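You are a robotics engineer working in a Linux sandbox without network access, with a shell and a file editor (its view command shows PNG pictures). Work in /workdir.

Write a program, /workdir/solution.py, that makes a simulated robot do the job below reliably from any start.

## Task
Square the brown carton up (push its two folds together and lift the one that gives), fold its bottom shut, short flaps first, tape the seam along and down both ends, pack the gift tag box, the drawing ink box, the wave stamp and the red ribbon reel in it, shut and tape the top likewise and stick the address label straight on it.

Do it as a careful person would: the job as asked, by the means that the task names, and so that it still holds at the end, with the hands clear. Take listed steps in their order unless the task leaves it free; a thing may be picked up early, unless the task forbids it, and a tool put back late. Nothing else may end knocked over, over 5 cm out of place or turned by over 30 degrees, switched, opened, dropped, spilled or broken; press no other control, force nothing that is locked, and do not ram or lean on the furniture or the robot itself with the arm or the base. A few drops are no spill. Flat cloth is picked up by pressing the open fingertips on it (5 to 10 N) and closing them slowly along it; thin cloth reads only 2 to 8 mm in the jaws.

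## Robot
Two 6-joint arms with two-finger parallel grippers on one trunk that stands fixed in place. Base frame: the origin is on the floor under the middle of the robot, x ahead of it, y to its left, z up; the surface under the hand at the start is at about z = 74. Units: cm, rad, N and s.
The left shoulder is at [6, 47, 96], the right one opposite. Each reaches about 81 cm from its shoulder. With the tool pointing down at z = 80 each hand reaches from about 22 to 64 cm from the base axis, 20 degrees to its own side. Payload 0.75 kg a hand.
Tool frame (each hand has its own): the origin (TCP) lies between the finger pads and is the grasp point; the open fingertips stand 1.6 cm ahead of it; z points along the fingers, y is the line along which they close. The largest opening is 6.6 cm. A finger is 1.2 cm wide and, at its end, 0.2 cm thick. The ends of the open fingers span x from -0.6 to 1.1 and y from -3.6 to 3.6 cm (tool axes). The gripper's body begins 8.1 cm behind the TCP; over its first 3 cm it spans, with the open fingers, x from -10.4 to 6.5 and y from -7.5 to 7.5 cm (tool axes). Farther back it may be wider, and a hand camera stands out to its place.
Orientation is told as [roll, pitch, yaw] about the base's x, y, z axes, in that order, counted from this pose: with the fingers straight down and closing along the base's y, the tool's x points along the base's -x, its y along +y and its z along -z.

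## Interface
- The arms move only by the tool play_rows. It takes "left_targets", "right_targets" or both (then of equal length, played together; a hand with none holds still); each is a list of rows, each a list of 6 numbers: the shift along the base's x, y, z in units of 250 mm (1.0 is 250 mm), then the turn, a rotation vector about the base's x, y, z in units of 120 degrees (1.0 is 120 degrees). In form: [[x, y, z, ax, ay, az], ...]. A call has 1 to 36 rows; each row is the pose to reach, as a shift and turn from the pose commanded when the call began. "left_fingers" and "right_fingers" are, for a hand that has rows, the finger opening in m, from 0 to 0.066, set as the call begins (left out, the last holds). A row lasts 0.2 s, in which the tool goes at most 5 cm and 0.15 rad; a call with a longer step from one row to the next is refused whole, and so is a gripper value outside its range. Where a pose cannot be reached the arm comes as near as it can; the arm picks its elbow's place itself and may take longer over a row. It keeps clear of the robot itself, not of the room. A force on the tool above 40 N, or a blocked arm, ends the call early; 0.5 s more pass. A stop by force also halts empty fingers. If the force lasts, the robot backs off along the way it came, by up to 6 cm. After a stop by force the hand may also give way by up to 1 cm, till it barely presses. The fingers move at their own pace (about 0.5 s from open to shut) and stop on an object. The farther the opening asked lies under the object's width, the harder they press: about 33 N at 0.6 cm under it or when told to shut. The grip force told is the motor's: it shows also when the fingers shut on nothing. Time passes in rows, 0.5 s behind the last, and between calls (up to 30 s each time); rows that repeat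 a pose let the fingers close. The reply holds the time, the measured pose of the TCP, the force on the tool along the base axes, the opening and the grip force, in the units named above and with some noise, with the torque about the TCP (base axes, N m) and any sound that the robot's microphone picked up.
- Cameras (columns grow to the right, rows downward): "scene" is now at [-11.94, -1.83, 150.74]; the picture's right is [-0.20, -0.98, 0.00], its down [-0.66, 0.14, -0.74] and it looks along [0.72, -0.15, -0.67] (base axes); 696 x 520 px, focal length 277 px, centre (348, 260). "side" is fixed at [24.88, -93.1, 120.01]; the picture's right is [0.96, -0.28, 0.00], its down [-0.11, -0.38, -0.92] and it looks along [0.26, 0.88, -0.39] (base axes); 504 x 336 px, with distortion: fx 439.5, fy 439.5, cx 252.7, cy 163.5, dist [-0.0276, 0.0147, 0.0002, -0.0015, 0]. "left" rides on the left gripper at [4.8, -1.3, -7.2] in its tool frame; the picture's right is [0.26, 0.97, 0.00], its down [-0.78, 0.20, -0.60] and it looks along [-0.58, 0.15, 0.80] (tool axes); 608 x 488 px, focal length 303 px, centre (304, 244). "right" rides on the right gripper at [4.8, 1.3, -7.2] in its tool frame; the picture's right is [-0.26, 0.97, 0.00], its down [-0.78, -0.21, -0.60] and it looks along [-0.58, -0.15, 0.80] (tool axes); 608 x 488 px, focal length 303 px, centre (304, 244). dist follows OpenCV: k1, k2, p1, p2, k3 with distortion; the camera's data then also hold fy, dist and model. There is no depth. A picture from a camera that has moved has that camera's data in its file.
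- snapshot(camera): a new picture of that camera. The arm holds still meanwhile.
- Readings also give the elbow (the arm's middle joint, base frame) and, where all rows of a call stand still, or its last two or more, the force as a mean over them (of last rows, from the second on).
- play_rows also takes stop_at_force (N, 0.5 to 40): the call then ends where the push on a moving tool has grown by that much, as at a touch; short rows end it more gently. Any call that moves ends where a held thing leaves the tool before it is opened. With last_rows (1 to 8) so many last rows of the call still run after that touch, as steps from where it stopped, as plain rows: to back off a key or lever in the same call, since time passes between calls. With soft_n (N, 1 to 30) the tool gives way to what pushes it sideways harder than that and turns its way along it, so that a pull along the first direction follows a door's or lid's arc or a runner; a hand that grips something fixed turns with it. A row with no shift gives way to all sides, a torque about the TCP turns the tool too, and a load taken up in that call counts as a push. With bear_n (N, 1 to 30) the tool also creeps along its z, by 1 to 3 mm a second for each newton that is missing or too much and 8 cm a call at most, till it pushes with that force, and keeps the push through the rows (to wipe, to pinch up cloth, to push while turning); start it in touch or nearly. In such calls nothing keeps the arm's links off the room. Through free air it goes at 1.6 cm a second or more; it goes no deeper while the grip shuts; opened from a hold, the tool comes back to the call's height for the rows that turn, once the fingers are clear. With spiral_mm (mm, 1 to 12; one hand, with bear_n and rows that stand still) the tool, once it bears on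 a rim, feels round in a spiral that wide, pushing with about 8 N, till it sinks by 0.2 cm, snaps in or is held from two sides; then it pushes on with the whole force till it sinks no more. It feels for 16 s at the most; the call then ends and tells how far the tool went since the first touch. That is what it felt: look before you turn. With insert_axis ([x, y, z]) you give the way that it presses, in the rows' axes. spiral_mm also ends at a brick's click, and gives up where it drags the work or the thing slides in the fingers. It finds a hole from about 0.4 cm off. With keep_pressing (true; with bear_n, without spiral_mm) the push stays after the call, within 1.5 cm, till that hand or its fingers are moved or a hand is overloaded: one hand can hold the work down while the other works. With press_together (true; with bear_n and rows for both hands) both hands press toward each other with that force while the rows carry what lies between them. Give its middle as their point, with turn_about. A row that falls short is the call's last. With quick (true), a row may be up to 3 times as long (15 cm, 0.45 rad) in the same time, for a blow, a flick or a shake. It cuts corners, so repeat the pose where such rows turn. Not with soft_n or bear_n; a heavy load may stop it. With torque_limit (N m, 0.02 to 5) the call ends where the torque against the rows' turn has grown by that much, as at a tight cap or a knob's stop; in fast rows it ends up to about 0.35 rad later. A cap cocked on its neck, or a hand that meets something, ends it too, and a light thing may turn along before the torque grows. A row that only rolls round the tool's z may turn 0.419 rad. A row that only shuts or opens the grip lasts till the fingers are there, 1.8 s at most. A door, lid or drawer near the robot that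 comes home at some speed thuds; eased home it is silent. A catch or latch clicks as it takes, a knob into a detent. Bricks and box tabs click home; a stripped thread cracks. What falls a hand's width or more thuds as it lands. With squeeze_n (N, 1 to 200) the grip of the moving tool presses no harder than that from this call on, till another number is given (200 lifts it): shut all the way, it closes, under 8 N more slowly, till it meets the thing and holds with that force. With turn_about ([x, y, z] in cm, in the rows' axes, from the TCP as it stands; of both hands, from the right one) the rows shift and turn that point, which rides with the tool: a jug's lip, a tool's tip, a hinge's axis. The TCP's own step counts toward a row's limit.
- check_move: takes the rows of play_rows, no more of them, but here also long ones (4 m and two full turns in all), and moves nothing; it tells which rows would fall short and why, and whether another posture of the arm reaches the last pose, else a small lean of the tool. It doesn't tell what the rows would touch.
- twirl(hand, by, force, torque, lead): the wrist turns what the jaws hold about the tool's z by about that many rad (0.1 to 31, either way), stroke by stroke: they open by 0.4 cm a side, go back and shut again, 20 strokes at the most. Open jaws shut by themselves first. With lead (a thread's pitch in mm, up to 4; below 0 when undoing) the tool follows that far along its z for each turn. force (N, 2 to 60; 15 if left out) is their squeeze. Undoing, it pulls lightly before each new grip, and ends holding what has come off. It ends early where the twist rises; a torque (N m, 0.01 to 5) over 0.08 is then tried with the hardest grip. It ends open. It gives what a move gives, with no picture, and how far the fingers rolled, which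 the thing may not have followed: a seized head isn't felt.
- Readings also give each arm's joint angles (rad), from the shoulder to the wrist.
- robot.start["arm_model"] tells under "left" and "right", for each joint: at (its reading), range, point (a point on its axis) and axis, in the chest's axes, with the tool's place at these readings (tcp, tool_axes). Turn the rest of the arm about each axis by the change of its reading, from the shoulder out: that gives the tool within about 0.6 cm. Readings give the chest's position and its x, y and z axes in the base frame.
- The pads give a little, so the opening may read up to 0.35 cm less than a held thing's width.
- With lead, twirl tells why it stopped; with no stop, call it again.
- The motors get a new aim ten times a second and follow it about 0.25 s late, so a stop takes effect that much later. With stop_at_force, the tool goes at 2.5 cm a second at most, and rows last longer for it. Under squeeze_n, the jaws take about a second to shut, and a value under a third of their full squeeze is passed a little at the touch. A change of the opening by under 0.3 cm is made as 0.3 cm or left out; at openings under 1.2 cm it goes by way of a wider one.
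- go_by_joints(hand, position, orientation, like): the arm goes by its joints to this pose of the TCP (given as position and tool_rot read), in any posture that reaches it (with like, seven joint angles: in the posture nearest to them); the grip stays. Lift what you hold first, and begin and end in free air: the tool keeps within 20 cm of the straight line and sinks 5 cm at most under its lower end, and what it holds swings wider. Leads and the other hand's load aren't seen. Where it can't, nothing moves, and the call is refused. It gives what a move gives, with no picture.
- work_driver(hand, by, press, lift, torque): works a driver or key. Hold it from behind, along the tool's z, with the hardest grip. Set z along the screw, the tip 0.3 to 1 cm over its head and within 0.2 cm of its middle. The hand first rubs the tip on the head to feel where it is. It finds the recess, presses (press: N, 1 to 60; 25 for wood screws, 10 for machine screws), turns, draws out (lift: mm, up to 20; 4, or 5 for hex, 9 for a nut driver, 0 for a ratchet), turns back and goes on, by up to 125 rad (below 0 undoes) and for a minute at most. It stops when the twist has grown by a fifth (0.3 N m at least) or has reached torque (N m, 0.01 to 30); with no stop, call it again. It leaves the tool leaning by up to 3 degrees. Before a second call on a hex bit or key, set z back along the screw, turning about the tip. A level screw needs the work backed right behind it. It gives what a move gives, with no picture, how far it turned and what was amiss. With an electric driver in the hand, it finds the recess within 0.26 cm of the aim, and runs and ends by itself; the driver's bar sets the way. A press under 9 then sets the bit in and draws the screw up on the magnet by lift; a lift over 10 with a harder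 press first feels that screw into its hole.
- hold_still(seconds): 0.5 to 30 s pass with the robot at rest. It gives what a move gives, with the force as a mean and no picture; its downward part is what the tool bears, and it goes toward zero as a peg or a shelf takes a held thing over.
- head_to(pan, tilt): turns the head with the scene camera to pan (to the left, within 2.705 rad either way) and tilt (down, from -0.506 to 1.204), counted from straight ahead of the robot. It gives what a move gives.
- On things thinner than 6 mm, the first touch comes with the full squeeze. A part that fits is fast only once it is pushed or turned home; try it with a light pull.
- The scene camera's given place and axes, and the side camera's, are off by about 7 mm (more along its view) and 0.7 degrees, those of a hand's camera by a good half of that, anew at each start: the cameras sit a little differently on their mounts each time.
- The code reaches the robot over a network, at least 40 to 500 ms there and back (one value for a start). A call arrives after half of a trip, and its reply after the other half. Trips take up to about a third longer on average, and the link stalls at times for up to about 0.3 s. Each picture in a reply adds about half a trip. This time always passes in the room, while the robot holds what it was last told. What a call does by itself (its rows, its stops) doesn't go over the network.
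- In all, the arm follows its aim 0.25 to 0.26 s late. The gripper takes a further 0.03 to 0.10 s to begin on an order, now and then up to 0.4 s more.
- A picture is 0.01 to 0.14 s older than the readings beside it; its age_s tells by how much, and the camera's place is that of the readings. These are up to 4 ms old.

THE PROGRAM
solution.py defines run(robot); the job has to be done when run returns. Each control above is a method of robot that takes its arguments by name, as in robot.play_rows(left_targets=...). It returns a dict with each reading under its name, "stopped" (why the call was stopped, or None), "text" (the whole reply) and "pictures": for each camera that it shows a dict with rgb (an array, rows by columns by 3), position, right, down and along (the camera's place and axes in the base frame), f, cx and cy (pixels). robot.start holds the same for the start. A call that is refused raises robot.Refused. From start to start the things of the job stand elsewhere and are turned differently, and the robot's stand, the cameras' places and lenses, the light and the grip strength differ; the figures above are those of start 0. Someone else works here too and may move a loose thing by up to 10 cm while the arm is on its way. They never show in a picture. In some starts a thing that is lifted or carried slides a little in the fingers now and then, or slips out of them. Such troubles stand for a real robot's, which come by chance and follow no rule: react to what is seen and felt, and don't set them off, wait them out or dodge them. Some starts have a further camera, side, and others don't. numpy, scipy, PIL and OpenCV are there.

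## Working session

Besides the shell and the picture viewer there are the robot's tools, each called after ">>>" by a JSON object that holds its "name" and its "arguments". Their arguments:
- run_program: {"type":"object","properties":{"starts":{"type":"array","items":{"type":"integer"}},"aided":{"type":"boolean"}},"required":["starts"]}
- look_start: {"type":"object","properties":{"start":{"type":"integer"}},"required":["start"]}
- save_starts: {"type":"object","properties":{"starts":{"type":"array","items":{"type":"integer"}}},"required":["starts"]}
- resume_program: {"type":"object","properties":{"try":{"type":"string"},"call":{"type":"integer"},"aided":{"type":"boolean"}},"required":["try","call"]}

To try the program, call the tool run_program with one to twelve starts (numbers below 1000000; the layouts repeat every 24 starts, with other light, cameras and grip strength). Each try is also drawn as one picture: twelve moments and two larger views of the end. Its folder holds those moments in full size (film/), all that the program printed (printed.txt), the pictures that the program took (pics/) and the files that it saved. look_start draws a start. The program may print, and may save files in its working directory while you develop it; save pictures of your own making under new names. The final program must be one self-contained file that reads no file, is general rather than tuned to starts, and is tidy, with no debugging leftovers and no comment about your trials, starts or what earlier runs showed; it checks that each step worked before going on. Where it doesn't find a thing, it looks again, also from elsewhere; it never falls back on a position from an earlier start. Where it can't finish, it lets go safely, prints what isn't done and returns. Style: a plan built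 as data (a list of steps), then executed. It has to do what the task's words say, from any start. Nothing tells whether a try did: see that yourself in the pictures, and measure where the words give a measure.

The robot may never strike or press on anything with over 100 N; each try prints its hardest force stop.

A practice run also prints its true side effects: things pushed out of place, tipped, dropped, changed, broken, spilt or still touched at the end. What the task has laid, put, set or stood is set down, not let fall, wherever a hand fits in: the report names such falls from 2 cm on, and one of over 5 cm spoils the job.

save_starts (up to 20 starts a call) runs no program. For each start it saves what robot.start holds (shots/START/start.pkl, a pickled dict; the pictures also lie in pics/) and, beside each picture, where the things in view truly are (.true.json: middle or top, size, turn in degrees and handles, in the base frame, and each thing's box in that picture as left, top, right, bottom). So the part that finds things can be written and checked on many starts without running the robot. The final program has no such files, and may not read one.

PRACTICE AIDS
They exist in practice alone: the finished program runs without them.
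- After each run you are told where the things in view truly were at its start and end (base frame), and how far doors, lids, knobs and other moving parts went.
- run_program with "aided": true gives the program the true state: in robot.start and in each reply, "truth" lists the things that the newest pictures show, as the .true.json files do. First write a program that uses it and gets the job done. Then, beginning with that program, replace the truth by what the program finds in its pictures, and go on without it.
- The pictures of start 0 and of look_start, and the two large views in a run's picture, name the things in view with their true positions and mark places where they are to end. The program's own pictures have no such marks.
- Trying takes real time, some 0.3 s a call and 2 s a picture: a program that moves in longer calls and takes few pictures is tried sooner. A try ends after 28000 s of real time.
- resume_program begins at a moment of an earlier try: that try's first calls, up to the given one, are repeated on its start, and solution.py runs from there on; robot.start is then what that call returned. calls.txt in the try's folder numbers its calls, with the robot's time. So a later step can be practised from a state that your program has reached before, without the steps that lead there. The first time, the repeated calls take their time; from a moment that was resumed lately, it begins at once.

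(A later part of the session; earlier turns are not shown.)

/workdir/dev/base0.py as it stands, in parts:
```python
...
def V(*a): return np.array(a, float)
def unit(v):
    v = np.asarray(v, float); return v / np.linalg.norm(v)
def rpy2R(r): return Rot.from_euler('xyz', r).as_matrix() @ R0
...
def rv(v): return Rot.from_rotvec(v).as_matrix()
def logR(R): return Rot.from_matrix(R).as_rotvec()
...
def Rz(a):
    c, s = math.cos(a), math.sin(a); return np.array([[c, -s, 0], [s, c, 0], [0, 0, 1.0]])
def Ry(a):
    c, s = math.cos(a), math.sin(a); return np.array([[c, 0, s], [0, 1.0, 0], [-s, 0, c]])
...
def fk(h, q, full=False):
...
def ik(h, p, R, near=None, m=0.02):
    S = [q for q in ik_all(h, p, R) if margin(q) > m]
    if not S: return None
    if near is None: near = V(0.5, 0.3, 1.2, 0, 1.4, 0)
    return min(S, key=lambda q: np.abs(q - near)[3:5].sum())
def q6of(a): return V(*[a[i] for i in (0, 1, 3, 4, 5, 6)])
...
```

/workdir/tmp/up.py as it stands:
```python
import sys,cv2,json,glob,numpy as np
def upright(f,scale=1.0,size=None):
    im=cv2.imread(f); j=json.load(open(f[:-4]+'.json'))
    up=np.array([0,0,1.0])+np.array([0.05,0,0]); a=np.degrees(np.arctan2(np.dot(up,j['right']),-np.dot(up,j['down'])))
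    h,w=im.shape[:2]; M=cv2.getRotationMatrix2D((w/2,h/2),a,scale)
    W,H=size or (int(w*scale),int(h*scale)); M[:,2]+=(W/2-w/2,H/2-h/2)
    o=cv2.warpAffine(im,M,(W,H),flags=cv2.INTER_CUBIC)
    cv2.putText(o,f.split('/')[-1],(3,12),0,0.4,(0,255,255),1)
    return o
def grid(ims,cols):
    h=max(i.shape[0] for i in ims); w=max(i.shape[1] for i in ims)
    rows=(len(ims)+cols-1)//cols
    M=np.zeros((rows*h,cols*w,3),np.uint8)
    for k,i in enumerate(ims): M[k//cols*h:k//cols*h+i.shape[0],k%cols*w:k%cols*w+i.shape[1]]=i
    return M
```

View /workdir/tmp/m.png

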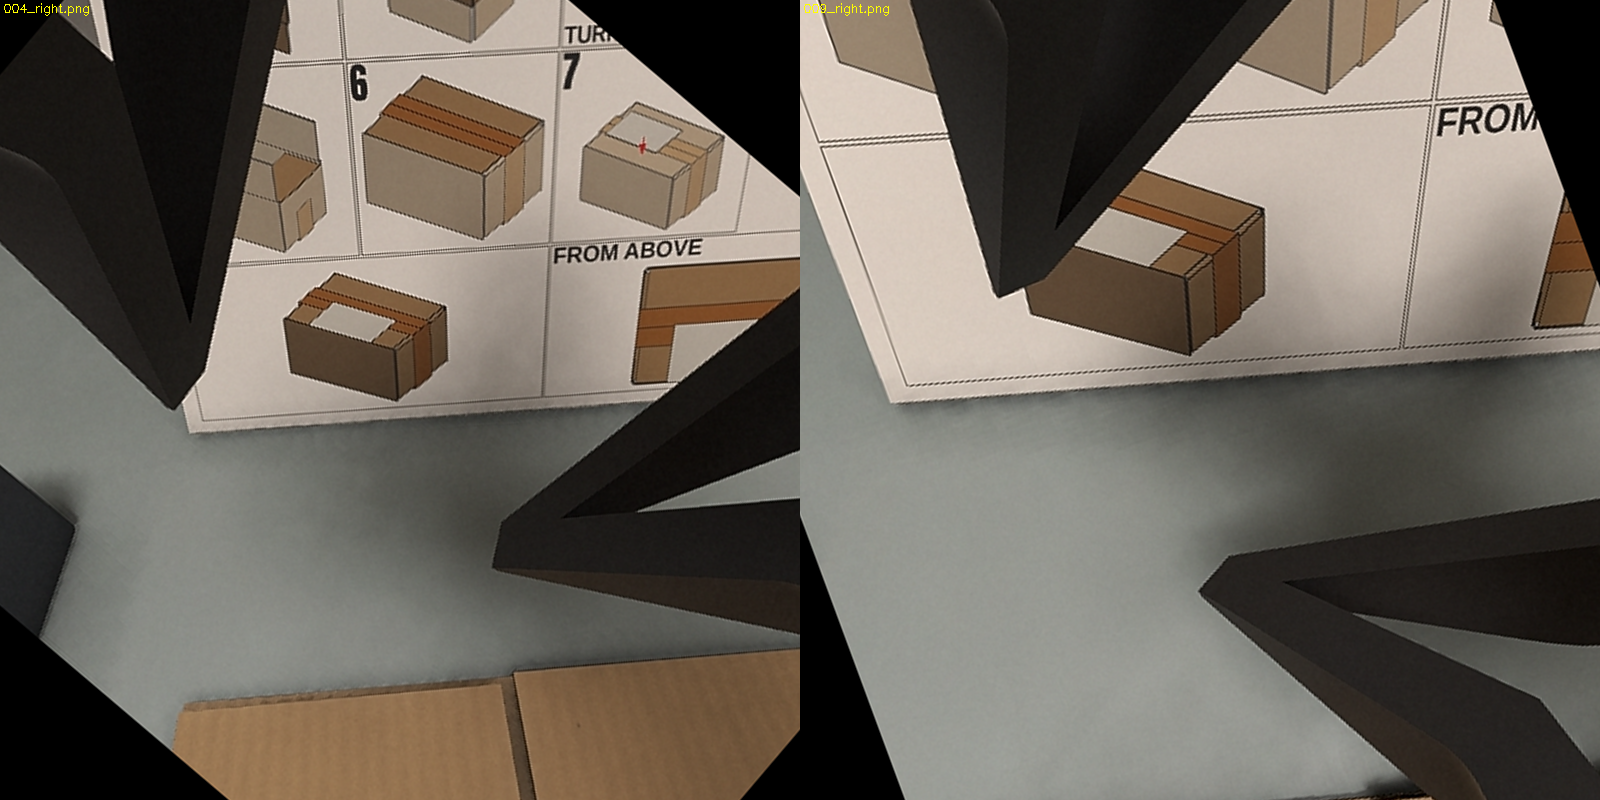

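View /workdir/tmp/m2.png

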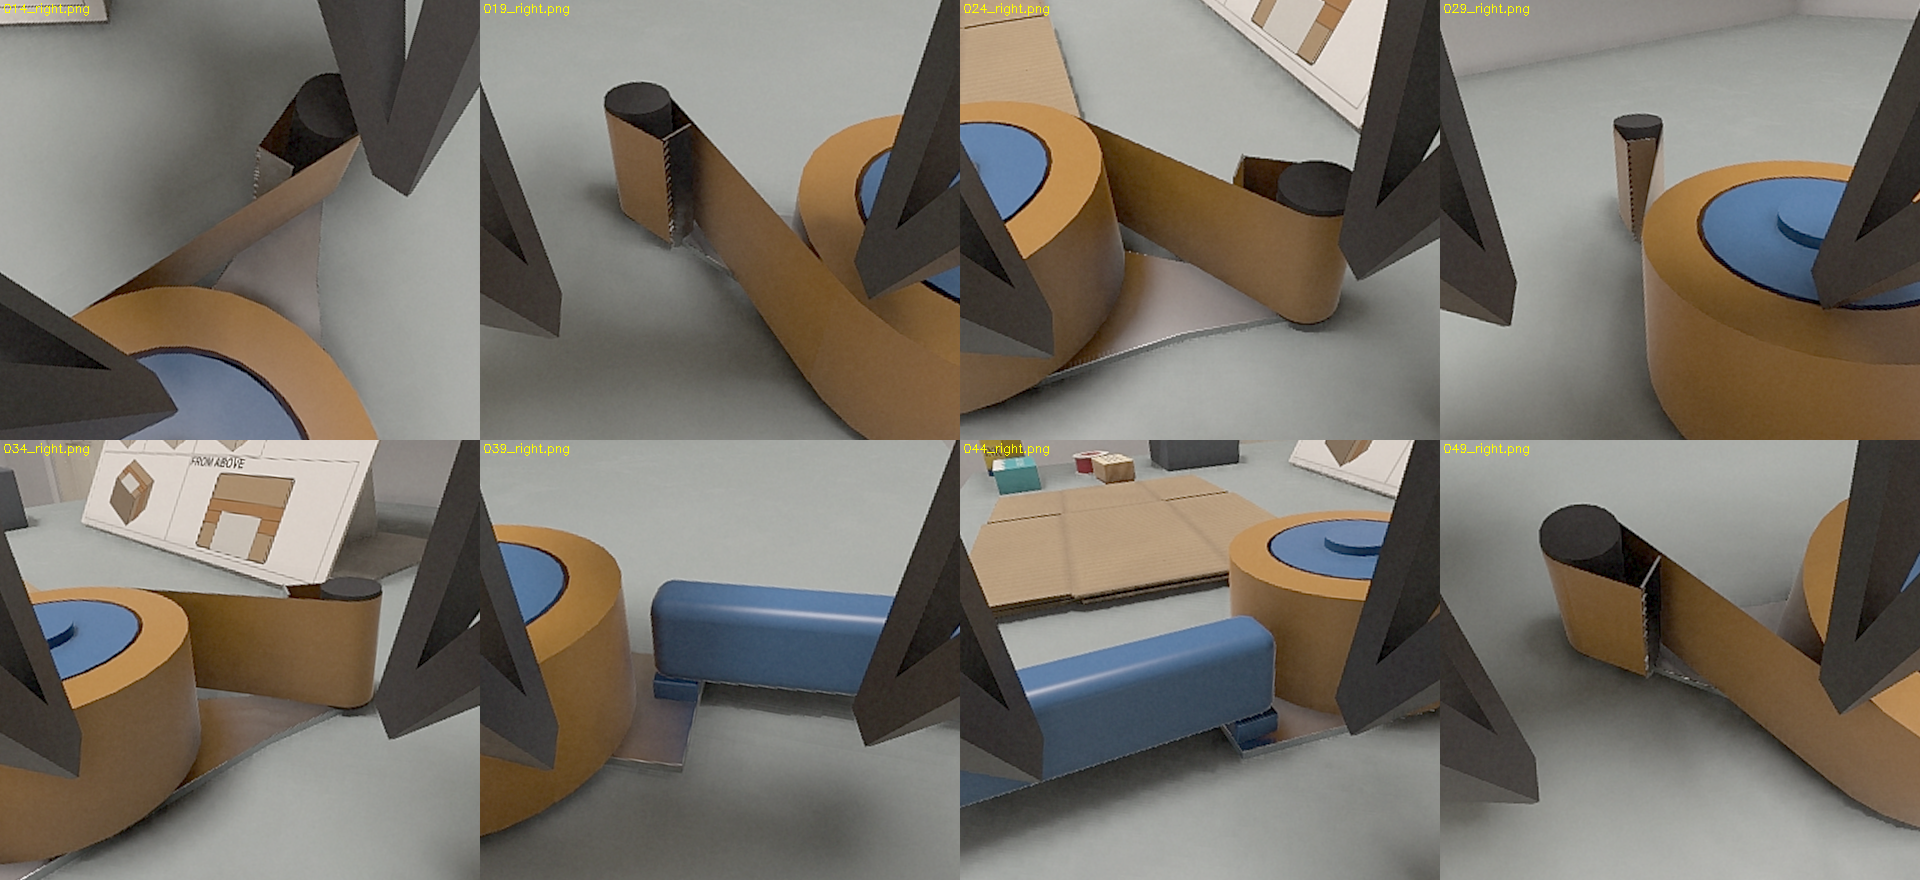

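```bash
cd /workdir && cat > dev/rig0.py <<'E'

import glob, json
HANDS = ('left', 'right')
np.set_printoptions(precision=2, suppress=True, linewidth=170)
def r2(v, n=1): return [round(float(x), n) for x in v]
class Rig:
    def __init__(s, robot):
        s.robot = robot; s.log = []; s.mem = {}
        s.r = robot.start
        s.read(robot.start)
        s.cmd = {h: (s.p[h].copy(), s.R[h].copy()) for h in HANDS}
        if robot.start['t'] > 0:
            for f in sorted(glob.glob('/workdir/runs/*/states.pkl'), reverse=True):
                try: L = pickle.load(open(f, 'rb'))
                except Exception: continue
                hit = [e for e in L if abs(e['t'] - s.t) < 0.06 and all(np.linalg.norm(e['p'][h] - s.p[h]) < 0.15 for h in HANDS)]
                if hit:
                    s.cmd = hit[-1]['cmd']; s.mem = hit[-1]['mem']; print('resumed from', f, s.t); break
            else: print('NO STATE')
    def read(s, r):
        s.t = r['t']; s.r = r
        s.p = {h: V(*r[h + '_position']) for h in HANDS}
        s.R = {h: rpy2R(r[h + '_tool_rot']) for h in HANDS}
        s.q = {h: q6of(r[h + '_joint angles']) for h in HANDS}
        s.F = {h: V(*r[h + '_contact_force']) for h in HANDS}
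        s.T = {h: V(*r[h + '_torque']) for h in HANDS}
        s.w = {h: r[h + '_gripper_width'] for h in HANDS}
    def note(s, tag=''):
        s.log.append(pickle.loads(pickle.dumps(dict(t=s.t, tag=tag, p=s.p, R=s.R, q=s.q, F=s.F, T=s.T, w=s.w, cmd=s.cmd, mem=s.mem, stopped=s.r['stopped']))))
        pickle.dump(s.log, open('states.pkl', 'wb'))
    def say(s, tag='', hs=HANDS):
        print(f'[{s.t}] {tag}', *[f"{h[0].upper()} p{r2(s.p[h])} d{r2(s.p[h] - s.cmd[h][0])} F{r2(s.F[h], 0)} w{s.w[h]}" for h in hs])
    def rows(s, P, fingers=None, **kw):
        n = max(len(v) for v in P.values())
        for i in range(0, n, 36):
            a = dict(kw)
            for h, L in P.items():
                p0, Q0 = s.cmd[h]
                seg = [L[min(k, len(L) - 1)] for k in range(i, min(n, i + 36))]
                a[h + '_targets'] = [[float(x) for x in (*((p - p0) / 25), *(logR(R @ Q0.T) / (2 * math.pi / 3)))] for p, R in seg]
                if fingers and h in fingers: a[h + '_fingers'] = fingers[h] / 100
            r = s.robot.play_rows(**a)
            s.read(r)
            odd = {k: v for k, v in r.items() if k not in s.robot.start and k not in ('truth', 'pictures') and 'allow a turn' not in k}
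            if odd: print('  !', str(odd)[:400])
            for h, L in P.items():
                s.cmd[h] = L[min(len(L), i + 36) - 1]
                if r['stopped'] or any(k in kw for k in ('bear_n', 'soft_n')) or any(h + ' hand out of reach' in k for k in r): s.cmd[h] = (s.p[h].copy(), s.R[h].copy())
            s.note('rows')
            if r['stopped']:
                print('  stopped:', r['stopped']); return False
        return True
    def move(s, v=15.0, w=0.6, fingers=None, hold=0, kw=None, **way):
        way = {h: ([x] if isinstance(x, tuple) else x) for h, x in way.items()}
        P = {h: [] for h in way}; cur = {h: s.cmd[h] for h in way}
        for k in range(max(len(x) for x in way.values())):
            tg = {}
            for h, x in way.items():
                p, R = x[min(k, len(x) - 1)]
                tg[h] = (cur[h][0] if p is None else np.asarray(p, float), cur[h][1] if R is None else R)
            n = max(1, *[math.ceil(max(np.linalg.norm(tg[h][0] - cur[h][0]) / (v * .2), np.linalg.norm(logR(tg[h][1] @ cur[h][1].T)) / (w * .2)) - 1e-6) for h in way])
            for h in way:
                d = logR(tg[h][1] @ cur[h][1].T)
                P[h] += [(cur[h][0] + (tg[h][0] - cur[h][0]) * i / n, rv(d * i / n) @ cur[h][1]) for i in range(1, n + 1)]
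            cur = tg
        for h in way: P[h] += [P[h][-1]] * hold
        return s.rows(P, fingers, **(kw or {}))
    def shift(s, h, d, **kw): return s.move(**{h: (s.cmd[h][0] + V(*d), None)}, **kw)
    def grip(s, h, wd, n=4, **kw): return s.rows({h: [s.cmd[h]] * n}, {h: wd}, **kw)
    def jmove(s, fingers=None, **tg):
        P = {}
        for h, (p, R, *near) in tg.items():
            q0 = ik(h, *s.cmd[h], near=s.q[h], m=-0.1)
            if q0 is None: q0 = s.q[h]
            q1 = ik(h, np.asarray(p, float), R, near=near[0] if near else q0)
            if q1 is None: raise RuntimeError(f'no ik {h} {p}')
            n = 2
            while True:
                L = [fk(h, q0 + (q1 - q0) * i / n) for i in range(n + 1)]
                L[0] = s.cmd[h]
                if all(np.linalg.norm(a[0] - b[0]) < 4.5 and np.linalg.norm(logR(a[1] @ b[1].T)) < 0.14 for a, b in zip(L, L[1:])) and np.abs(q1 - q0).max() / n < 0.2 or n > 100: break
                n += 1
            P[h] = L[1:]
        return s.rows(P, fingers)
    def snap(s, cam):
        r = s.robot.snapshot(camera=cam)
        s.truth = {t['name']: t for t in r.get('truth', [])}
        return r['pictures'][cam]
    def tell(s, tag='', cams=('side',), names=()):
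        th = {}
        for c in cams:
            s.snap(c); th.update(s.truth)
        s.truth = th
        s.say(tag)
        o = []
        for n, t in sorted(th.items()):
            if 'now' in t: o.append(''.join(x[0] for x in n.split()[2:]) + f"={t['now']:.0f}")
            elif n == 'brown carton' or any(k in n for k in names): o.append(f"{n} {t.get('centre')} y{t['yaw']} t{t.get('tilt')}")
        print('     ', ' '.join(o))
def aim(az, tilt, roll=0.0):
    """tool leaning by tilt (deg) from straight down toward heading az; roll about tool z"""
    return Rz(math.radians(az)) @ Ry(math.pi - math.radians(tilt)) @ Rz(math.radians(roll))
E
cat > dev/e1.py <<'E'
def run(robot):
    g=Rig(robot)
    robot.head_to(pan=-0.25,tilt=0.9)
    # left finger as a stop at the left fold, right pushes the right fold
    RL=aim(-52,35,0); RR=aim(60,20,0)
    g.jmove(left=((48,-2.8,84),RL),right=((48,-39.5,84),aim(90,15,90)),fingers={'left':0,'right':0})
    g.tell('above')
    g.move(left=((48,-2.8,76.5),None),right=((48,-39.5,76.5),None),v=8)
    g.tell('low')
    for k in range(4):
        g.move(left=(g.cmd['left'][0]-V(0,0,.5),None),right=(g.cmd['right'][0]-V(0,0,.5),None),v=3)
        g.say('down')
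    g.tell('touch',('left','right','side'))
E
cat > b.sh <<'E'
#!/bin/bash
cat dev/base0.py dev/rig0.py dev/$1.py > solution.py
E
chmod +x b.sh; ./b.sh e1
```

```text
(no output)
```

>>> {"name": "run_program", "arguments": {"starts": [9], "aided": true}}

```text
start 9: the program ran to its end; ended at 11 s after 12 calls; force stops 0; side effects: carton left is still touched; picture: runs/005_start9/film.png
truly, at the start (base frame, cm): brown carton middle [48.0, -14.0, 74.2], turned -90.0 degrees; gift tag box middle [38.0, 5.5, 75.5], turned -86.0 degrees; brown carton inside top [43.5, -14.0, 81.3], turned -90.0 degrees; drawing ink box middle [36.0, 16.8, 76.7], turned -38.0 degrees; wave stamp middle [50.5, 2.0, 75.3], turned 99.0 degrees; red ribbon reel middle [48.4, 10.6, 75.2], turned 56.0 degrees; address label middle [60.5, 9.0, 81.5], turned -90.0 degrees; brown carton back bottom flap middle [39.4, -28.0, 75.1], turned to 0.0 degrees (shut 90.0, open 0.0); brown carton back wall middle [48.0, -28.0, 75.1], turned to 178.0 degrees (shut 90.0, open 0.0); brown carton back top flap middle [56.6, -28.0, 75.1], turned to 0.0 degrees (shut 90.0, open 0.0); brown carton front bottom flap middle [39.4, -14.0, 74.2], turned to 0.0 degrees (shut 90.0, open 0.0); brown carton left bottom flap middle [39.8, -11.0, 74.8], turned to 0.0 degrees (shut 90.0, open 0.0); brown carton left wall middle [48.0, -11.0, 74.8], turned to 2.0 degrees (shut 90.0, open 0.0); brown carton front top flap middle [56.6, -14.0, 74.2], turned to 0.0 degrees (shut 90.0, open 0.0); brown carton left top flap middle [56.2, -11.0, 74.8], turned to 0.0 degrees (shut 90.0, open 0.0); blue tape gun middle [51.4, -49.3, 76.9], turned 5.0 degrees
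truly, at the end (base frame, cm): brown carton middle [48.2, -14.5, 74.2], turned -91.0 degrees; gift tag box middle [38.0, 5.5, 75.5], turned -86.0 degrees; brown carton inside top [43.8, -14.4, 81.3], turned -91.0 degrees; drawing ink box middle [36.0, 16.8, 76.7], turned -38.0 degrees; wave stamp middle [50.5, 2.0, 75.3], turned 99.0 degrees; red ribbon reel middle [48.4, 10.6, 75.2], turned 56.0 degrees; address label middle [60.5, 9.0, 81.5], turned -90.0 degrees; brown carton left wall middle [48.3, -11.4, 74.8], turned to 2.0 degrees (shut 90.0, open 0.0); brown carton right wall middle [48.0, -31.5, 74.4], turned to 2.0 degrees (shut 90.0, open 0.0); brown carton left bottom flap middle [40.0, -11.3, 74.8], turned to 0.0 degrees (shut 90.0, open 0.0); blue tape gun middle [51.4, -49.3, 76.9], turned 5.0 degrees; brown carton back wall middle [48.0, -28.4, 75.1], turned to 178.0 degrees (shut 90.0, open 0.0); brown carton left top flap middle [56.5, -11.6, 74.8], turned to 0.0 degrees (shut 90.0, open 0.0); brown carton front bottom flap middle [39.6, -14.3, 74.2], turned to 0.1 degrees (shut 90.0, open 0.0); brown carton back top flap middle [56.7, -28.6, 75.1], turned to 0.0 degrees (shut 90.0, open 0.0); brown carton back bottom flap middle [39.4, -28.3, 75.1], turned to 0.0 degrees (shut 90.0, open 0.0)
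truly, parts that move: brown carton back bottom flap turns from 90 (shut) to 0 (open) degrees: 0 at the start, 0 to 0 on the way, 0 at the end; brown carton back wall turns from 90 (shut) to 0 (open) degrees: 178 at the start, 178 to 178 on the way, 178 at the end; brown carton back top flap turns from 90 (shut) to 0 (open) degrees: 0 at the start, 0 to 0 on the way, 0 at the end; brown carton front bottom flap turns from 90 (shut) to 0 (open) degrees: 0 at the start, 0 to 0.1 on the way, 0.1 at the end; brown carton left bottom flap turns from 90 (shut) to 0 (open) degrees: 0 at the start, 0 to 0 on the way, 0 at the end; brown carton left wall turns from 90 (shut) to 0 (open) degrees: 2 at the start, 2 to 2 on the way, 2 at the end; brown carton front top flap turns from 90 (shut) to 0 (open) degrees: 0 at the start, 0 to 0 on the way, 0 at the end; brown carton left top flap turns from 90 (shut) to 0 (open) degrees: 0 at the start, 0 to 0 on the way, 0 at the end
[4.0] above L p[47.6, -2.7, 84.3] d[-0.4, 0.1, 0.3] F[-0.0, 1.0, 1.0] w0.0 R p[48.1, -39.4, 84.7] d[0.1, 0.1, 0.7] F[0.0, -1.0, 2.0] w0.0
      brown carton [48.0, -14.0, 74.2] y-90.0 t0 bbf=0 btf=0 bw=178 fbf=0 ftf=0 lbf=0 ltf=0 lw=2
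[6.0] low L p[47.7, -2.6, 76.8] d[-0.3, 0.2, 0.3] F[-1.0, 1.0, 2.0] w0.0 R p[48.0, -39.5, 77.0] d[0.0, 0.0, 0.5] F[1.0, 0.0, 1.0] w0.0
      brown carton [48.0, -14.0, 74.2] y-90.0 t0 bbf=0 btf=0 bw=178 fbf=0 ftf=0 lbf=0 ltf=0 lw=2
[7.1] down L p[47.7, -2.6, 76.3] d[-0.3, 0.2, 0.3] F[-0.0, 0.0, 1.0] w0.0 R p[48.0, -39.5, 76.4] d[-0.0, 0.0, 0.4] F[1.0, -0.0, 2.0] w0.0
[8.1] down L p[47.8, -2.7, 76.2] d[-0.2, 0.1, 0.7] F[-2.0, 2.0, 6.0] w0.0 R p[47.9, -39.5, 76.0] d[-0.1, -0.0, 0.5] F[-0.0, -1.0, 2.0] w0.0
[9.0] down L p[47.9, -2.8, 76.2] d[-0.1, -0.0, 1.2] F[-4.0, 4.0, 10.0] w0.0 R p[47.9, -39.5, 75.5] d[-0.1, -0.0, 0.5] F[0.0, -2.0, 4.0] w0.0
[9.9] down L p[48.1, -3.0, 76.1] d[0.1, -0.2, 1.6] F[-6.0, 7.0, 14.0] w0.0 R p[47.9, -39.5, 75.5] d[-0.1, -0.0, 1.0] F[-6.0, -2.0, 16.0] w0.0
[9.9] touch L p[48.1, -3.0, 76.1] d[0.1, -0.2, 1.6] F[-6.0, 7.0, 14.0] w0.0 R p[47.9, -39.5, 75.5] d[-0.1, -0.0, 1.0] F[-6.0, -2.0, 16.0] w0.0
      brown carton [48.2, -14.5, 74.2] y-91.0 t0 bbf=0 btf=0 bw=178 fbf=0 ftf=0 lbf=0 ltf=0 lw=2 rw=2
```

View /workdir/runs/005_start9/film.png

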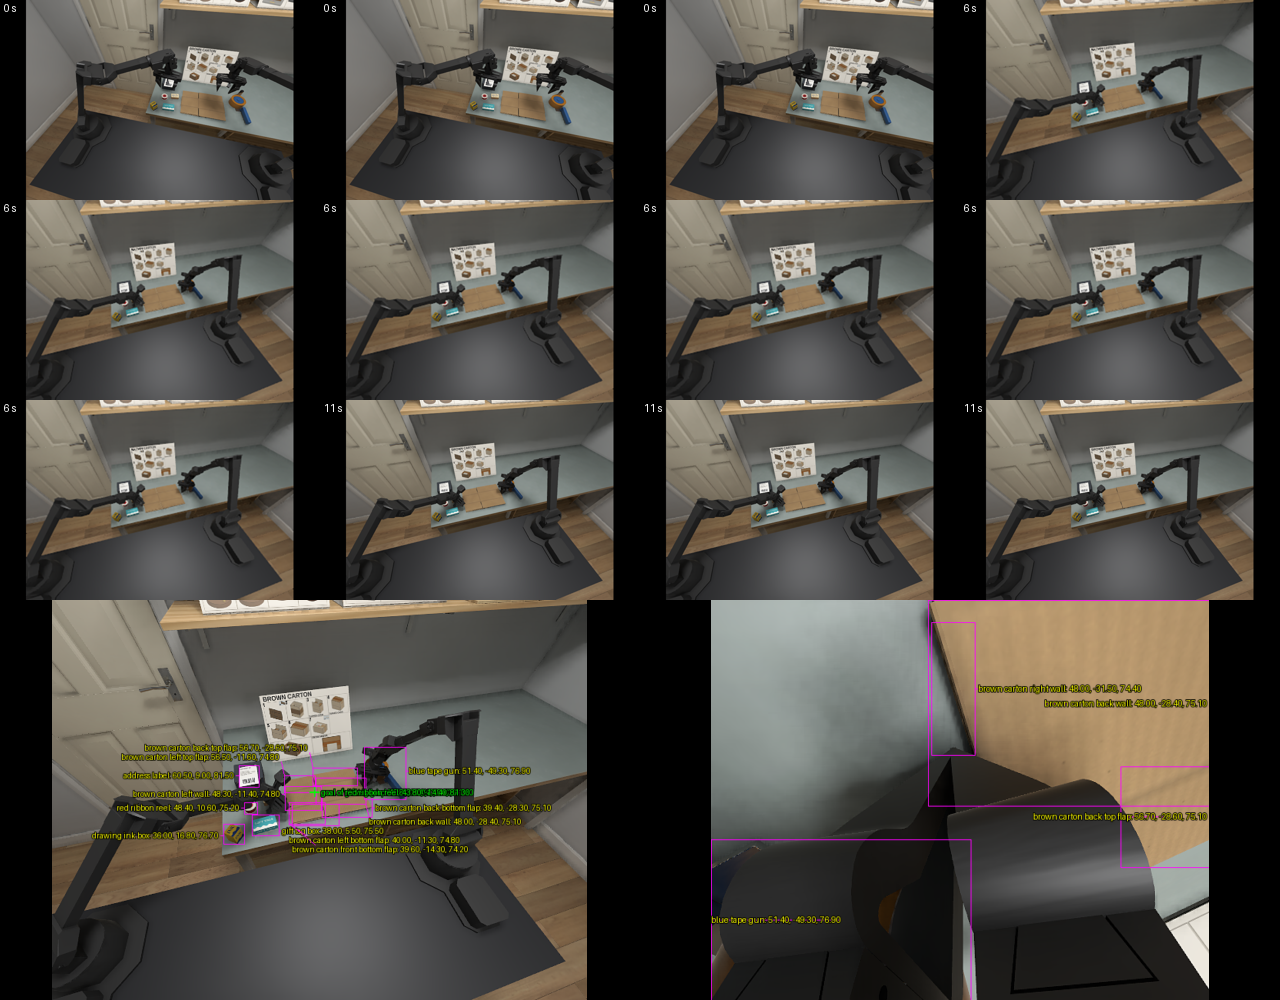

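```bash
cd /workdir && python3 -c "
import cv2,glob
for f in sorted(glob.glob('runs/005_start9/film/*'))[:2]+['runs/005_start9/film.png']: print(f,cv2.imread(f).shape)"; ls runs/005_start9/pics; cat runs/005_start9/calls.txt
```

```text
runs/005_start9/film/00_0s.png (400, 640, 3)
runs/005_start9/film/01_0s.png (400, 640, 3)
runs/005_start9/film.png (1000, 1280, 3)
000_left.json
000_left.png
000_right.json
000_right.png
000_scene.json
000_scene.png
000_side.json
000_side.png
003_side.json
003_side.png
006_side.json
006_side.png
011_left.json
011_left.png
012_right.json
012_right.png
013_side.json
013_side.png
1 1.5 s head_to
2 4.0 s play_rows
3 4.2 s snapshot
4 6.0 s play_rows
5 6.2 s snapshot
6 7.1 s play_rows
7 8.1 s play_rows
8 9.0 s play_rows
9 9.9 s play_rows
10 10.1 s snapshot
11 10.3 s snapshot
12 10.6 s snapshot
```

```bash
cd /workdir && cat > tmp/camfit.py <<'E'
exec(open('/workdir/dev/base0.py').read())
import json, itertools
from scipy.optimize import least_squares
np.set_printoptions(precision=2,suppress=True,linewidth=170)
def camof(j): return V(*j['position']), np.column_stack([j['right'],j['down'],j['along']]), j['f'], j['cx'], j['cy']
def proj(P,c,C,f,cx,cy):
    X=(P-c)@C; return np.column_stack([cx+f*X[:,0]/X[:,2],cy+f*X[:,1]/X[:,2]])
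def corners(t):
    if 'size' in t and 'centre' in t:
        s=V(*t['size'])/2
        return np.array([V(*t['centre'])+Rz(math.radians(t['yaw']))@(s*V(*k)) for k in itertools.product((-1,1),repeat=3)])
    if 'flap' in t['name']:
        a=unit(t['axis']); d=V(*t['centre'])-V(*t['pivot']); n=unit(np.cross(a,d)); d=unit(d)*3.5
        L=9.7 if ('front' in t['name'] or 'back' in t['name']) else 6.7
        return np.array([V(*t['centre'])+a*L*k[0]+d*k[1]+n*.15*k[2] for k in itertools.product((-1,1),repeat=3)])
def fit(j,things,W,H,verbose=False):
    c,C,f,cx,cy=camof(j); C=Rot.from_matrix(C).as_matrix()
    obs=[(t['name'],corners(t),V(*t['box'])) for t in things if 'box' in t and corners(t) is not None and 'reel' not in t['name'] and 'gun' not in t['name'] and 'feeder' not in t['name']]
    def res(x):
        o=[]
        for n,P,b in obs:
            u=proj(P,c+x[:3],rv(x[3:6])@C,f*(1+x[6]),cx,cy)
            e=V(u[:,0].min(),u[:,1].min(),u[:,0].max(),u[:,1].max())-b
            ok=V(b[0]>1,b[1]>1,b[2]<W-2,b[3]<H-2)
            o.append(e*ok*(ok.sum()>=3))
        return np.concatenate(o+[x[:3]/5,x[3:6]*3,[x[6]*1e4]])
    r=least_squares(res,np.zeros(7),loss='soft_l1')
    if verbose:
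        for k,(n,P,b) in enumerate(obs): print('   ',n,r.fun[4*k:4*k+4])
    return r.x,np.sqrt(np.mean(r.fun**2)),len(obs)
if __name__=='__main__':
  for s in range(0,24,2):
    d=pickle.load(open(f'/workdir/shots/{s}/start.pkl','rb'))
    for cam in ('left','right','scene'):
        j=json.load(open(f'/workdir/shots/{s}/pics/000_{cam}.json')); th=json.load(open(f'/workdir/shots/{s}/pics/000_{cam}.true.json'))['things']
        H,W=d['pictures'][cam]['rgb'].shape[:2]
        if len(th)<3: continue
        x,e,n=fit(j,th,W,H,verbose=(s==0 and cam=='left'))
        o=f'{s} {cam} dpos {x[:3]} drot {np.degrees(x[3:6])} rms {e:.2f} n{n}'
        if cam!='scene':
            p=V(*d[cam+'_position']); c=V(*j['position']); o+=f'  dTCP {c+x[:3]+rv(x[3:6])@(p-c)-p} q1 {d[cam+"_joint angles"][0]}'
        print(o)
E
python3 tmp/camfit.py
```

```text
    gift tag box [-0.29 -1.06 -0.41 -0.05]
    drawing ink box [ 0.12 -1.75 -0.03  0.14]
    wave stamp [ 0.13 -2.07  0.62  0.44]
    address label [ 0.51 -0.09 -0.66  0.3 ]
    brown carton back bottom flap [ -0.   -96.64   0.42  -0.4 ]
    brown carton front bottom flap [-0.    1.49 -0.57 16.1 ]
    brown carton left bottom flap [ 2.05  0.86 -1.01 15.76]
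0 left dpos [ 0.67  1.3  -0.64] drot [-0.18  0.47  1.55] rms 16.79 n7  dTCP [ 0.57  1.4  -0.68] q1 1.072
0 right dpos [0.03 0.17 0.34] drot [0.55 1.36 0.7 ] rms 9.99 n7  dTCP [-0.13  0.3   0.21] q1 0.688
0 scene dpos [-1.84 -0.18 -0.18] drot [ 0.15 -0.91  0.2 ] rms 2.60 n8
2 left dpos [-2.92 11.42 -5.19] drot [-17.1   -6.03  -0.64] rms 23.23 n8  dTCP [-2.17  9.25 -4.71] q1 1.096
2 right dpos [0.17 0.17 0.61] drot [ 0.14  0.31 -0.97] rms 25.98 n9  dTCP [0.11 0.11 0.59] q1 0.675
2 scene dpos [-0.8  -0.32  0.14] drot [ 0.3  -0.22  0.71] rms 2.88 n10
4 left dpos [0.74 0.14 0.49] drot [ 1.21  0.64 -0.48] rms 16.75 n7  dTCP [0.67 0.25 0.47] q1 0.922
4 right dpos [-0.89  0.64  0.53] drot [ 0.51 -1.59 -1.23] rms 17.53 n9  dTCP [-0.72  0.6   0.65] q1 0.895
4 scene dpos [ 0.28 -0.03 -0.47] drot [0.33 0.06 0.32] rms 1.50 n9
6 left dpos [0. 0. 0.] drot [0. 0. 0.] rms 0.00 n0  dTCP [0. 0. 0.] q1 -0.661
6 right dpos [-1.44  0.39  0.74] drot [ 1.62 -0.89  1.06] rms 9.99 n9  dTCP [-1.3   0.68  0.78] q1 0.883
6 scene dpos [1.76 0.84 0.32] drot [-0.77  0.38 -0.58] rms 0.44 n9
8 left dpos [-0.27  5.93 -2.4 ] drot [-5.11 -3.67 -4.66] rms 16.78 n8  dTCP [ 0.26  4.87 -2.15] q1 1.066
8 right dpos [ 0.75 -1.09  0.35] drot [ 2.72  0.58 -2.31] rms 16.28 n7  dTCP [ 0.63 -0.93  0.24] q1 0.728
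8 scene dpos [-0.1  -0.32 -1.16] drot [ 0.59 -0.71  0.19] rms 3.12 n9
10 left dpos [ 0.84 13.92 -3.59] drot [-18.69  -2.61  -5.39] rms 21.79 n7  dTCP [ 1.17 11.09 -3.33] q1 0.887
10 right dpos [ 0.88 -0.38 -0.4 ] drot [-3.02  1.26  0.5 ] rms 11.11 n9  dTCP [ 0.73 -0.72 -0.42] q1 0.89
10 scene dpos [ 0.07 -0.48 -0.19] drot [-0.14  0.04 -0.24] rms 8.43 n10
12 left dpos [-1.06 -0.14 -0.12] drot [-2.92 -2.57  3.58] rms 19.12 n9  dTCP [-0.82 -0.21  0.02] q1 0.906
12 right dpos [0.39 0.4  0.89] drot [1.12 1.57 0.59] rms 10.57 n7  dTCP [0.2  0.59 0.73] q1 0.733
12 scene dpos [-0.04 -0.25  1.18] drot [0.01 0.28 0.12] rms 0.27 n8
14 left dpos [0. 0. 0.] drot [0. 0. 0.] rms 0.00 n0  dTCP [0. 0. 0.] q1 -0.557
14 right dpos [-0.14 -0.14 -0.28] drot [-1.54 -1.42  4.72] rms 12.90 n7  dTCP [ 0.13  0.07 -0.12] q1 0.407
14 scene dpos [-0.73 -0.99  2.31] drot [ 1.03  0.88 -0.33] rms 1.87 n8
16 left dpos [-0.1   3.3   0.58] drot [-5.03  1.78 -1.64] rms 12.52 n9  dTCP [-0.3   2.51  0.34] q1 0.885
16 right dpos [-0.28 -0.48  1.11] drot [-0.9   2.71  2.51] rms 16.13 n9  dTCP [-0.57 -0.4   0.91] q1 0.927
16 scene dpos [-1.27 -0.37  0.14] drot [ 0.01  0.5  -0.46] rms 0.33 n9
18 left dpos [ 8.49 15.56  0.66] drot [-24.85  12.69  -6.31] rms 31.04 n8  dTCP [ 6.7  11.76  0.07] q1 0.763
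18 right dpos [-0.12 -0.58  0.74] drot [0.1  0.83 1.23] rms 8.03 n7  dTCP [-0.2  -0.47  0.67] q1 0.888
18 scene dpos [0.46 0.49 0.61] drot [-0.36  0.23 -0.41] rms 0.71 n8
20 left dpos [0. 0. 0.] drot [0. 0. 0.] rms 0.00 n0  dTCP [0. 0. 0.] q1 -0.71
20 right dpos [0.14 0.05 0.08] drot [3.21 0.74 1.09] rms 8.17 n9  dTCP [ 0.07  0.55 -0.05] q1 0.887
20 scene dpos [ 0.18  0.35 -0.43] drot [-0.16 -0.35  0.97] rms 7.27 n10
22 left dpos [-1.9  17.83 -4.88] drot [-32.35  -1.75  -2.64] rms 25.49 n9  dTCP [-1.72 13.53 -4.27] q1 0.946
22 right dpos [2.2  1.45 1.88] drot [-1.89  2.07 -1.35] rms 26.39 n7  dTCP [1.9  1.1  1.76] q1 0.597
22 scene dpos [ 0.49 -0.21  0.97] drot [-0.03 -0.44  0.21] rms 1.68 n8
```

```bash
cd /workdir && cat > dev/e1.py <<'E'
def run(robot):
    g=Rig(robot)
    robot.head_to(pan=-0.25,tilt=0.9)
    RL=aim(-60,33,0); RR=aim(90,15,0)
    g.jmove(left=((46,-1.3,84),RL),right=((48,-40,84),RR),fingers={'left':0,'right':6.6})
    g.move(left=((46,-1.3,76.5),None),right=((48,-40,76.5),None),v=8)
    g.move(left=((46,-1.3,75.0),None),right=((48,-40,75.0),None),v=3)
    g.tell('low',('left','right','side'))
    g.move(left=((46,-2.3,75.0),None),right=((48,-38,75.0),None),v=3)
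    g.tell('push')
    for k in range(3):
        g.shift('right',(0,.5,0),v=3); g.tell('push')
    p0=g.cmd['right'][0].copy()
    for a in (10,20,40,60,80,95,110):
        t=math.radians(a)
        g.move(right=(p0+V(0,14*(1-math.cos(t))+0.3,12.5*math.sin(t)),aim(90,15+a*.3,0)),v=5)
        g.tell(f'a{a}',('side','scene'))
    g.shift('right',(0,-12,3),v=6)
    g.tell('rel',('side','scene'))
    robot.hold_still(seconds=5)
    g.tell('rel',('side','scene'))
E
./b.sh e1
cat > tmp/v.py <<'E'
import sys,glob
exec(open('/workdir/tmp/up.py').read())
# usage: v.py run cam cols scale [crop x0,y0,x1,y1|-] [first] [last] [step]
run=sorted(glob.glob('/workdir/runs/*'))[-1] if sys.argv[1]=='l' else glob.glob('/workdir/runs/%03d_*'%int(sys.argv[1]))[0]
fs=sorted(f for c in sys.argv[2].split(',') for f in glob.glob(f'{run}/pics/*_{c}.png'))
fs=[f for f in fs if not f.split('/')[-1].startswith('000')]
if len(sys.argv)>6: fs=eval('fs['+sys.argv[6]+']') if ':' in sys.argv[6] else [fs[int(i)] for i in sys.argv[6].split(',')]
sc=float(sys.argv[4]); ims=[]
for f in fs:
    im=cv2.imread(f)
    if 'left' in f.split('/')[-1] or 'right' in f.split('/')[-1]: im=cv2.rotate(im,cv2.ROTATE_180)
    if len(sys.argv)>5 and sys.argv[5]!='-':
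        c=list(map(int,sys.argv[5].split(','))); im=im[c[1]:c[3],c[0]:c[2]]
    im=cv2.resize(im,None,fx=sc,fy=sc,interpolation=cv2.INTER_CUBIC if sc>1 else cv2.INTER_AREA)
    im=(255*(im/255.)**0.75).astype(np.uint8)
    cv2.putText(im,f.split('/')[-1][:-4],(3,12),0,0.4,(0,255,255),1); ims.append(im)
M=grid(ims,int(sys.argv[3])); cv2.imwrite('/workdir/tmp/m.png',M); print(run,len(ims),M.shape)
E
```

```text
(no output)
```

>>> {"name": "run_program", "arguments": {"starts": [9], "aided": true}}

```text
start 9: the program ran to its end; ended at 42 s after 42 calls; force stops 0; side effects: wave stamp is still touched; picture: runs/006_start9/film.png
truly, at the start (base frame, cm): brown carton middle [48.0, -14.0, 74.2], turned -90.0 degrees; gift tag box middle [38.0, 5.5, 75.5], turned -86.0 degrees; brown carton inside top [43.5, -14.0, 81.3], turned -90.0 degrees; drawing ink box middle [36.0, 16.8, 76.7], turned -38.0 degrees; wave stamp middle [50.5, 2.0, 75.3], turned 99.0 degrees; red ribbon reel middle [48.4, 10.6, 75.2], turned 56.0 degrees; address label middle [60.5, 9.0, 81.5], turned -90.0 degrees; brown carton back bottom flap middle [39.4, -28.0, 75.1], turned to 0.0 degrees (shut 90.0, open 0.0); brown carton back wall middle [48.0, -28.0, 75.1], turned to 178.0 degrees (shut 90.0, open 0.0); brown carton back top flap middle [56.6, -28.0, 75.1], turned to 0.0 degrees (shut 90.0, open 0.0); brown carton front bottom flap middle [39.4, -14.0, 74.2], turned to 0.0 degrees (shut 90.0, open 0.0); brown carton left bottom flap middle [39.8, -11.0, 74.8], turned to 0.0 degrees (shut 90.0, open 0.0); brown carton left wall middle [48.0, -11.0, 74.8], turned to 2.0 degrees (shut 90.0, open 0.0); brown carton front top flap middle [56.6, -14.0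, 74.2], turned to 0.0 degrees (shut 90.0, open 0.0); brown carton left top flap middle [56.2, -11.0, 74.8], turned to 0.0 degrees (shut 90.0, open 0.0); blue tape gun middle [51.4, -49.3, 76.9], turned 5.0 degrees
truly, at the end (base frame, cm): brown carton middle [54.4, -6.3, 74.2], turned -99.0 degrees; gift tag box middle [38.0, 6.2, 75.5], turned -80.0 degrees; brown carton inside top [50.0, -5.6, 81.4], turned -99.0 degrees; drawing ink box middle [36.0, 16.8, 76.7], turned -38.0 degrees; wave stamp middle [55.3, 7.8, 75.3], turned 110.0 degrees; red ribbon reel middle [48.4, 10.6, 75.2], turned 56.0 degrees; address label middle [60.9, 9.5, 81.5], turned -91.0 degrees; brown carton left wall middle [54.9, -3.3, 74.8], turned to 2.0 degrees (shut 90.0, open 0.0); brown carton left bottom flap middle [46.7, -2.1, 74.8], turned to 0.1 degrees (shut 90.0, open 0.0); label feeder middle [63.5, 9.4, 77.7], turned -91.0 degrees; brown carton front bottom flap middle [45.9, -5.0, 74.2], turned to 0.0 degrees (shut 90.0, open 0.0); brown carton left top flap middle [63.0, -4.6, 74.8], turned to 0.1 degrees (shut 90.0, open 0.0); blue tape gun middle [51.4, -50.0, 76.9], turned 5.0 degrees; brown carton right wall middle [51.9, -23.1, 74.4], turned to 2.0 degrees (shut 90.0, open 0.0); brown carton right top flap middle [60.0, -24.4, 74.4], turned to 0.1 degrees (shut 90.0, open 0.0); brown carton back wall middle [52.3, -20.1, 75.1], turned to 178.0 degrees (shut 90.0, open 0.0)
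truly, parts that move: brown carton back bottom flap turns from 90 (shut) to 0 (open) degrees: 0 at the start, 0 to 0 on the way, 0 at the end; brown carton back wall turns from 90 (shut) to 0 (open) degrees: 178 at the start, 178 to 178 on the way, 178 at the end; brown carton back top flap turns from 90 (shut) to 0 (open) degrees: 0 at the start, 0 to 0 on the way, 0 at the end; brown carton front bottom flap turns from 90 (shut) to 0 (open) degrees: 0 at the start, 0 to 0 on the way, 0 at the end; brown carton left bottom flap turns from 90 (shut) to 0 (open) degrees: 0 at the start, 0 to 0.1 on the way, 0.1 at the end; brown carton left wall turns from 90 (shut) to 0 (open) degrees: 2 at the start, 2 to 2 on the way, 2 at the end; brown carton front top flap turns from 90 (shut) to 0 (open) degrees: 0 at the start, 0 to 0 on the way, -0 at the end; brown carton left top flap turns from 90 (shut) to 0 (open) degrees: 0 at the start, 0 to 0.1 on the way, 0.1 at the end
.7, 1.1] F[-5.0, 13.0, 13.0] w0.0 R p[48.1, -36.4, 81.9] d[0.1, -3.5, -1.1] F[-2.0, -14.0, -1.0] w6.59
      brown carton [48.9, -12.2, 76.1] y-94.0 t11 bbf=0 btf=0 bw=178 fbf=0 lbf=0 ltf=0 lw=2 rbf=-0 rw=2
[21.9] a60 L p[48.7, 0.4, 76.0] d[2.7, 2.7, 1.0] F[-4.0, 16.0, 15.0] w0.0 R p[49.0, -34.8, 84.8] d[1.0, -5.6, -1.1] F[-2.0, -23.0, 4.0] w6.59
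      brown carton [50.1, -11.0, 77.0] y-94.0 t16 bbf=0 btf=0 bw=178 fbf=0 lbf=0 ltf=0 lw=2 rbf=-0 rw=2
  ! {'stops so far': 1, 'stopped in row 4 (right hand)': 'the arm was blocked (hand on something outside); the commanded pose is now the measured one'}
  stopped: stopped in row 4 (right hand): the arm was blocked (hand on something outside); the commanded pose is now the measured one
[23.9] a80 L p[49.8, 1.2, 76.1] d[3.8, 3.5, 1.1] F[3.0, -1.0, 2.0] w0.0 R p[49.7, -33.9, 85.8] d[0.0, 0.0, 0.0] F[3.0, 0.0, 0.0] w6.59
      brown carton [51.0, -10.2, 77.2] y-95.0 t17 bbf=0 btf=0 bw=178 fbf=0 lbf=0 ltf=0 lw=2 rbf=-0 rw=2
  ! {'stops so far': 2, 'stopped in row 14 (right hand)': 'the arm was blocked (hand on something outside); the commanded pose is now the measured one'}
  stopped: stopped in row 14 (right hand): the arm was blocked (hand on something outside); the commanded pose is now the measured one
[28.0] a95 L p[53.5, 5.2, 76.0] d[7.5, 7.5, 1.0] F[-2.0, 1.0, 4.0] w0.0 R p[50.9, -28.9, 87.3] d[0.0, 0.0, 0.0] F[2.0, -0.0, -1.0] w6.59
      brown carton [54.1, -6.0, 77.7] y-99.0 t21 btf=0 bw=178 fbf=0 lbf=0 ltf=0 lw=2 rbf=-0 rw=2
  ! {'stops so far': 3, 'stopped in row 10 (right hand)': 'the arm was blocked (hand on something outside); the commanded pose is now the measured one'}
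  stopped: stopped in row 10 (right hand): the arm was blocked (hand on something outside); the commanded pose is now the measured one
[31.2] a110 L p[53.8, 5.7, 76.0] d[7.8, 8.0, 1.0] F[-2.0, 1.0, 2.0] w0.0 R p[51.6, -28.7, 86.9] d[0.0, 0.0, 0.0] F[2.0, 0.0, -1.0] w6.59
      brown carton [54.5, -5.6, 77.6] y-99.0 t20 btf=0 bw=178 fbf=0 lbf=0 ltf=0 lw=2 rbf=-0 rw=2
  ! {'stops so far': 3}
[34.6] rel L p[53.8, 5.7, 76.0] d[7.8, 8.0, 1.0] F[-1.0, 1.0, 1.0] w0.0 R p[51.4, -40.6, 89.2] d[-0.3, 0.1, -0.7] F[0.0, 0.0, -3.0] w6.59
      brown carton [54.4, -6.3, 74.2] y-99.0 t0 bw=178 fbf=0 lbf=0 ltf=0 lw=2 rbf=0 rw=2
[34.6] rel L p[53.8, 5.7, 76.0] d[7.8, 8.0, 1.0] F[-1.0, 1.0, 1.0] w0.0 R p[51.4, -40.6, 89.2] d[-0.3, 0.1, -0.7] F[0.0, 0.0, -3.0] w6.59
      brown carton [54.4, -6.3, 74.2] y-99.0 t0 bw=178 fbf=0 lbf=0 ltf=0 lw=2 rbf=0 rw=2
```

```bash
cd /workdir && python3 tmp/v.py l scene 3 1.6 220,150,500,350
```

```text
/workdir/runs/006_start9 9 (960, 1344, 3)
```

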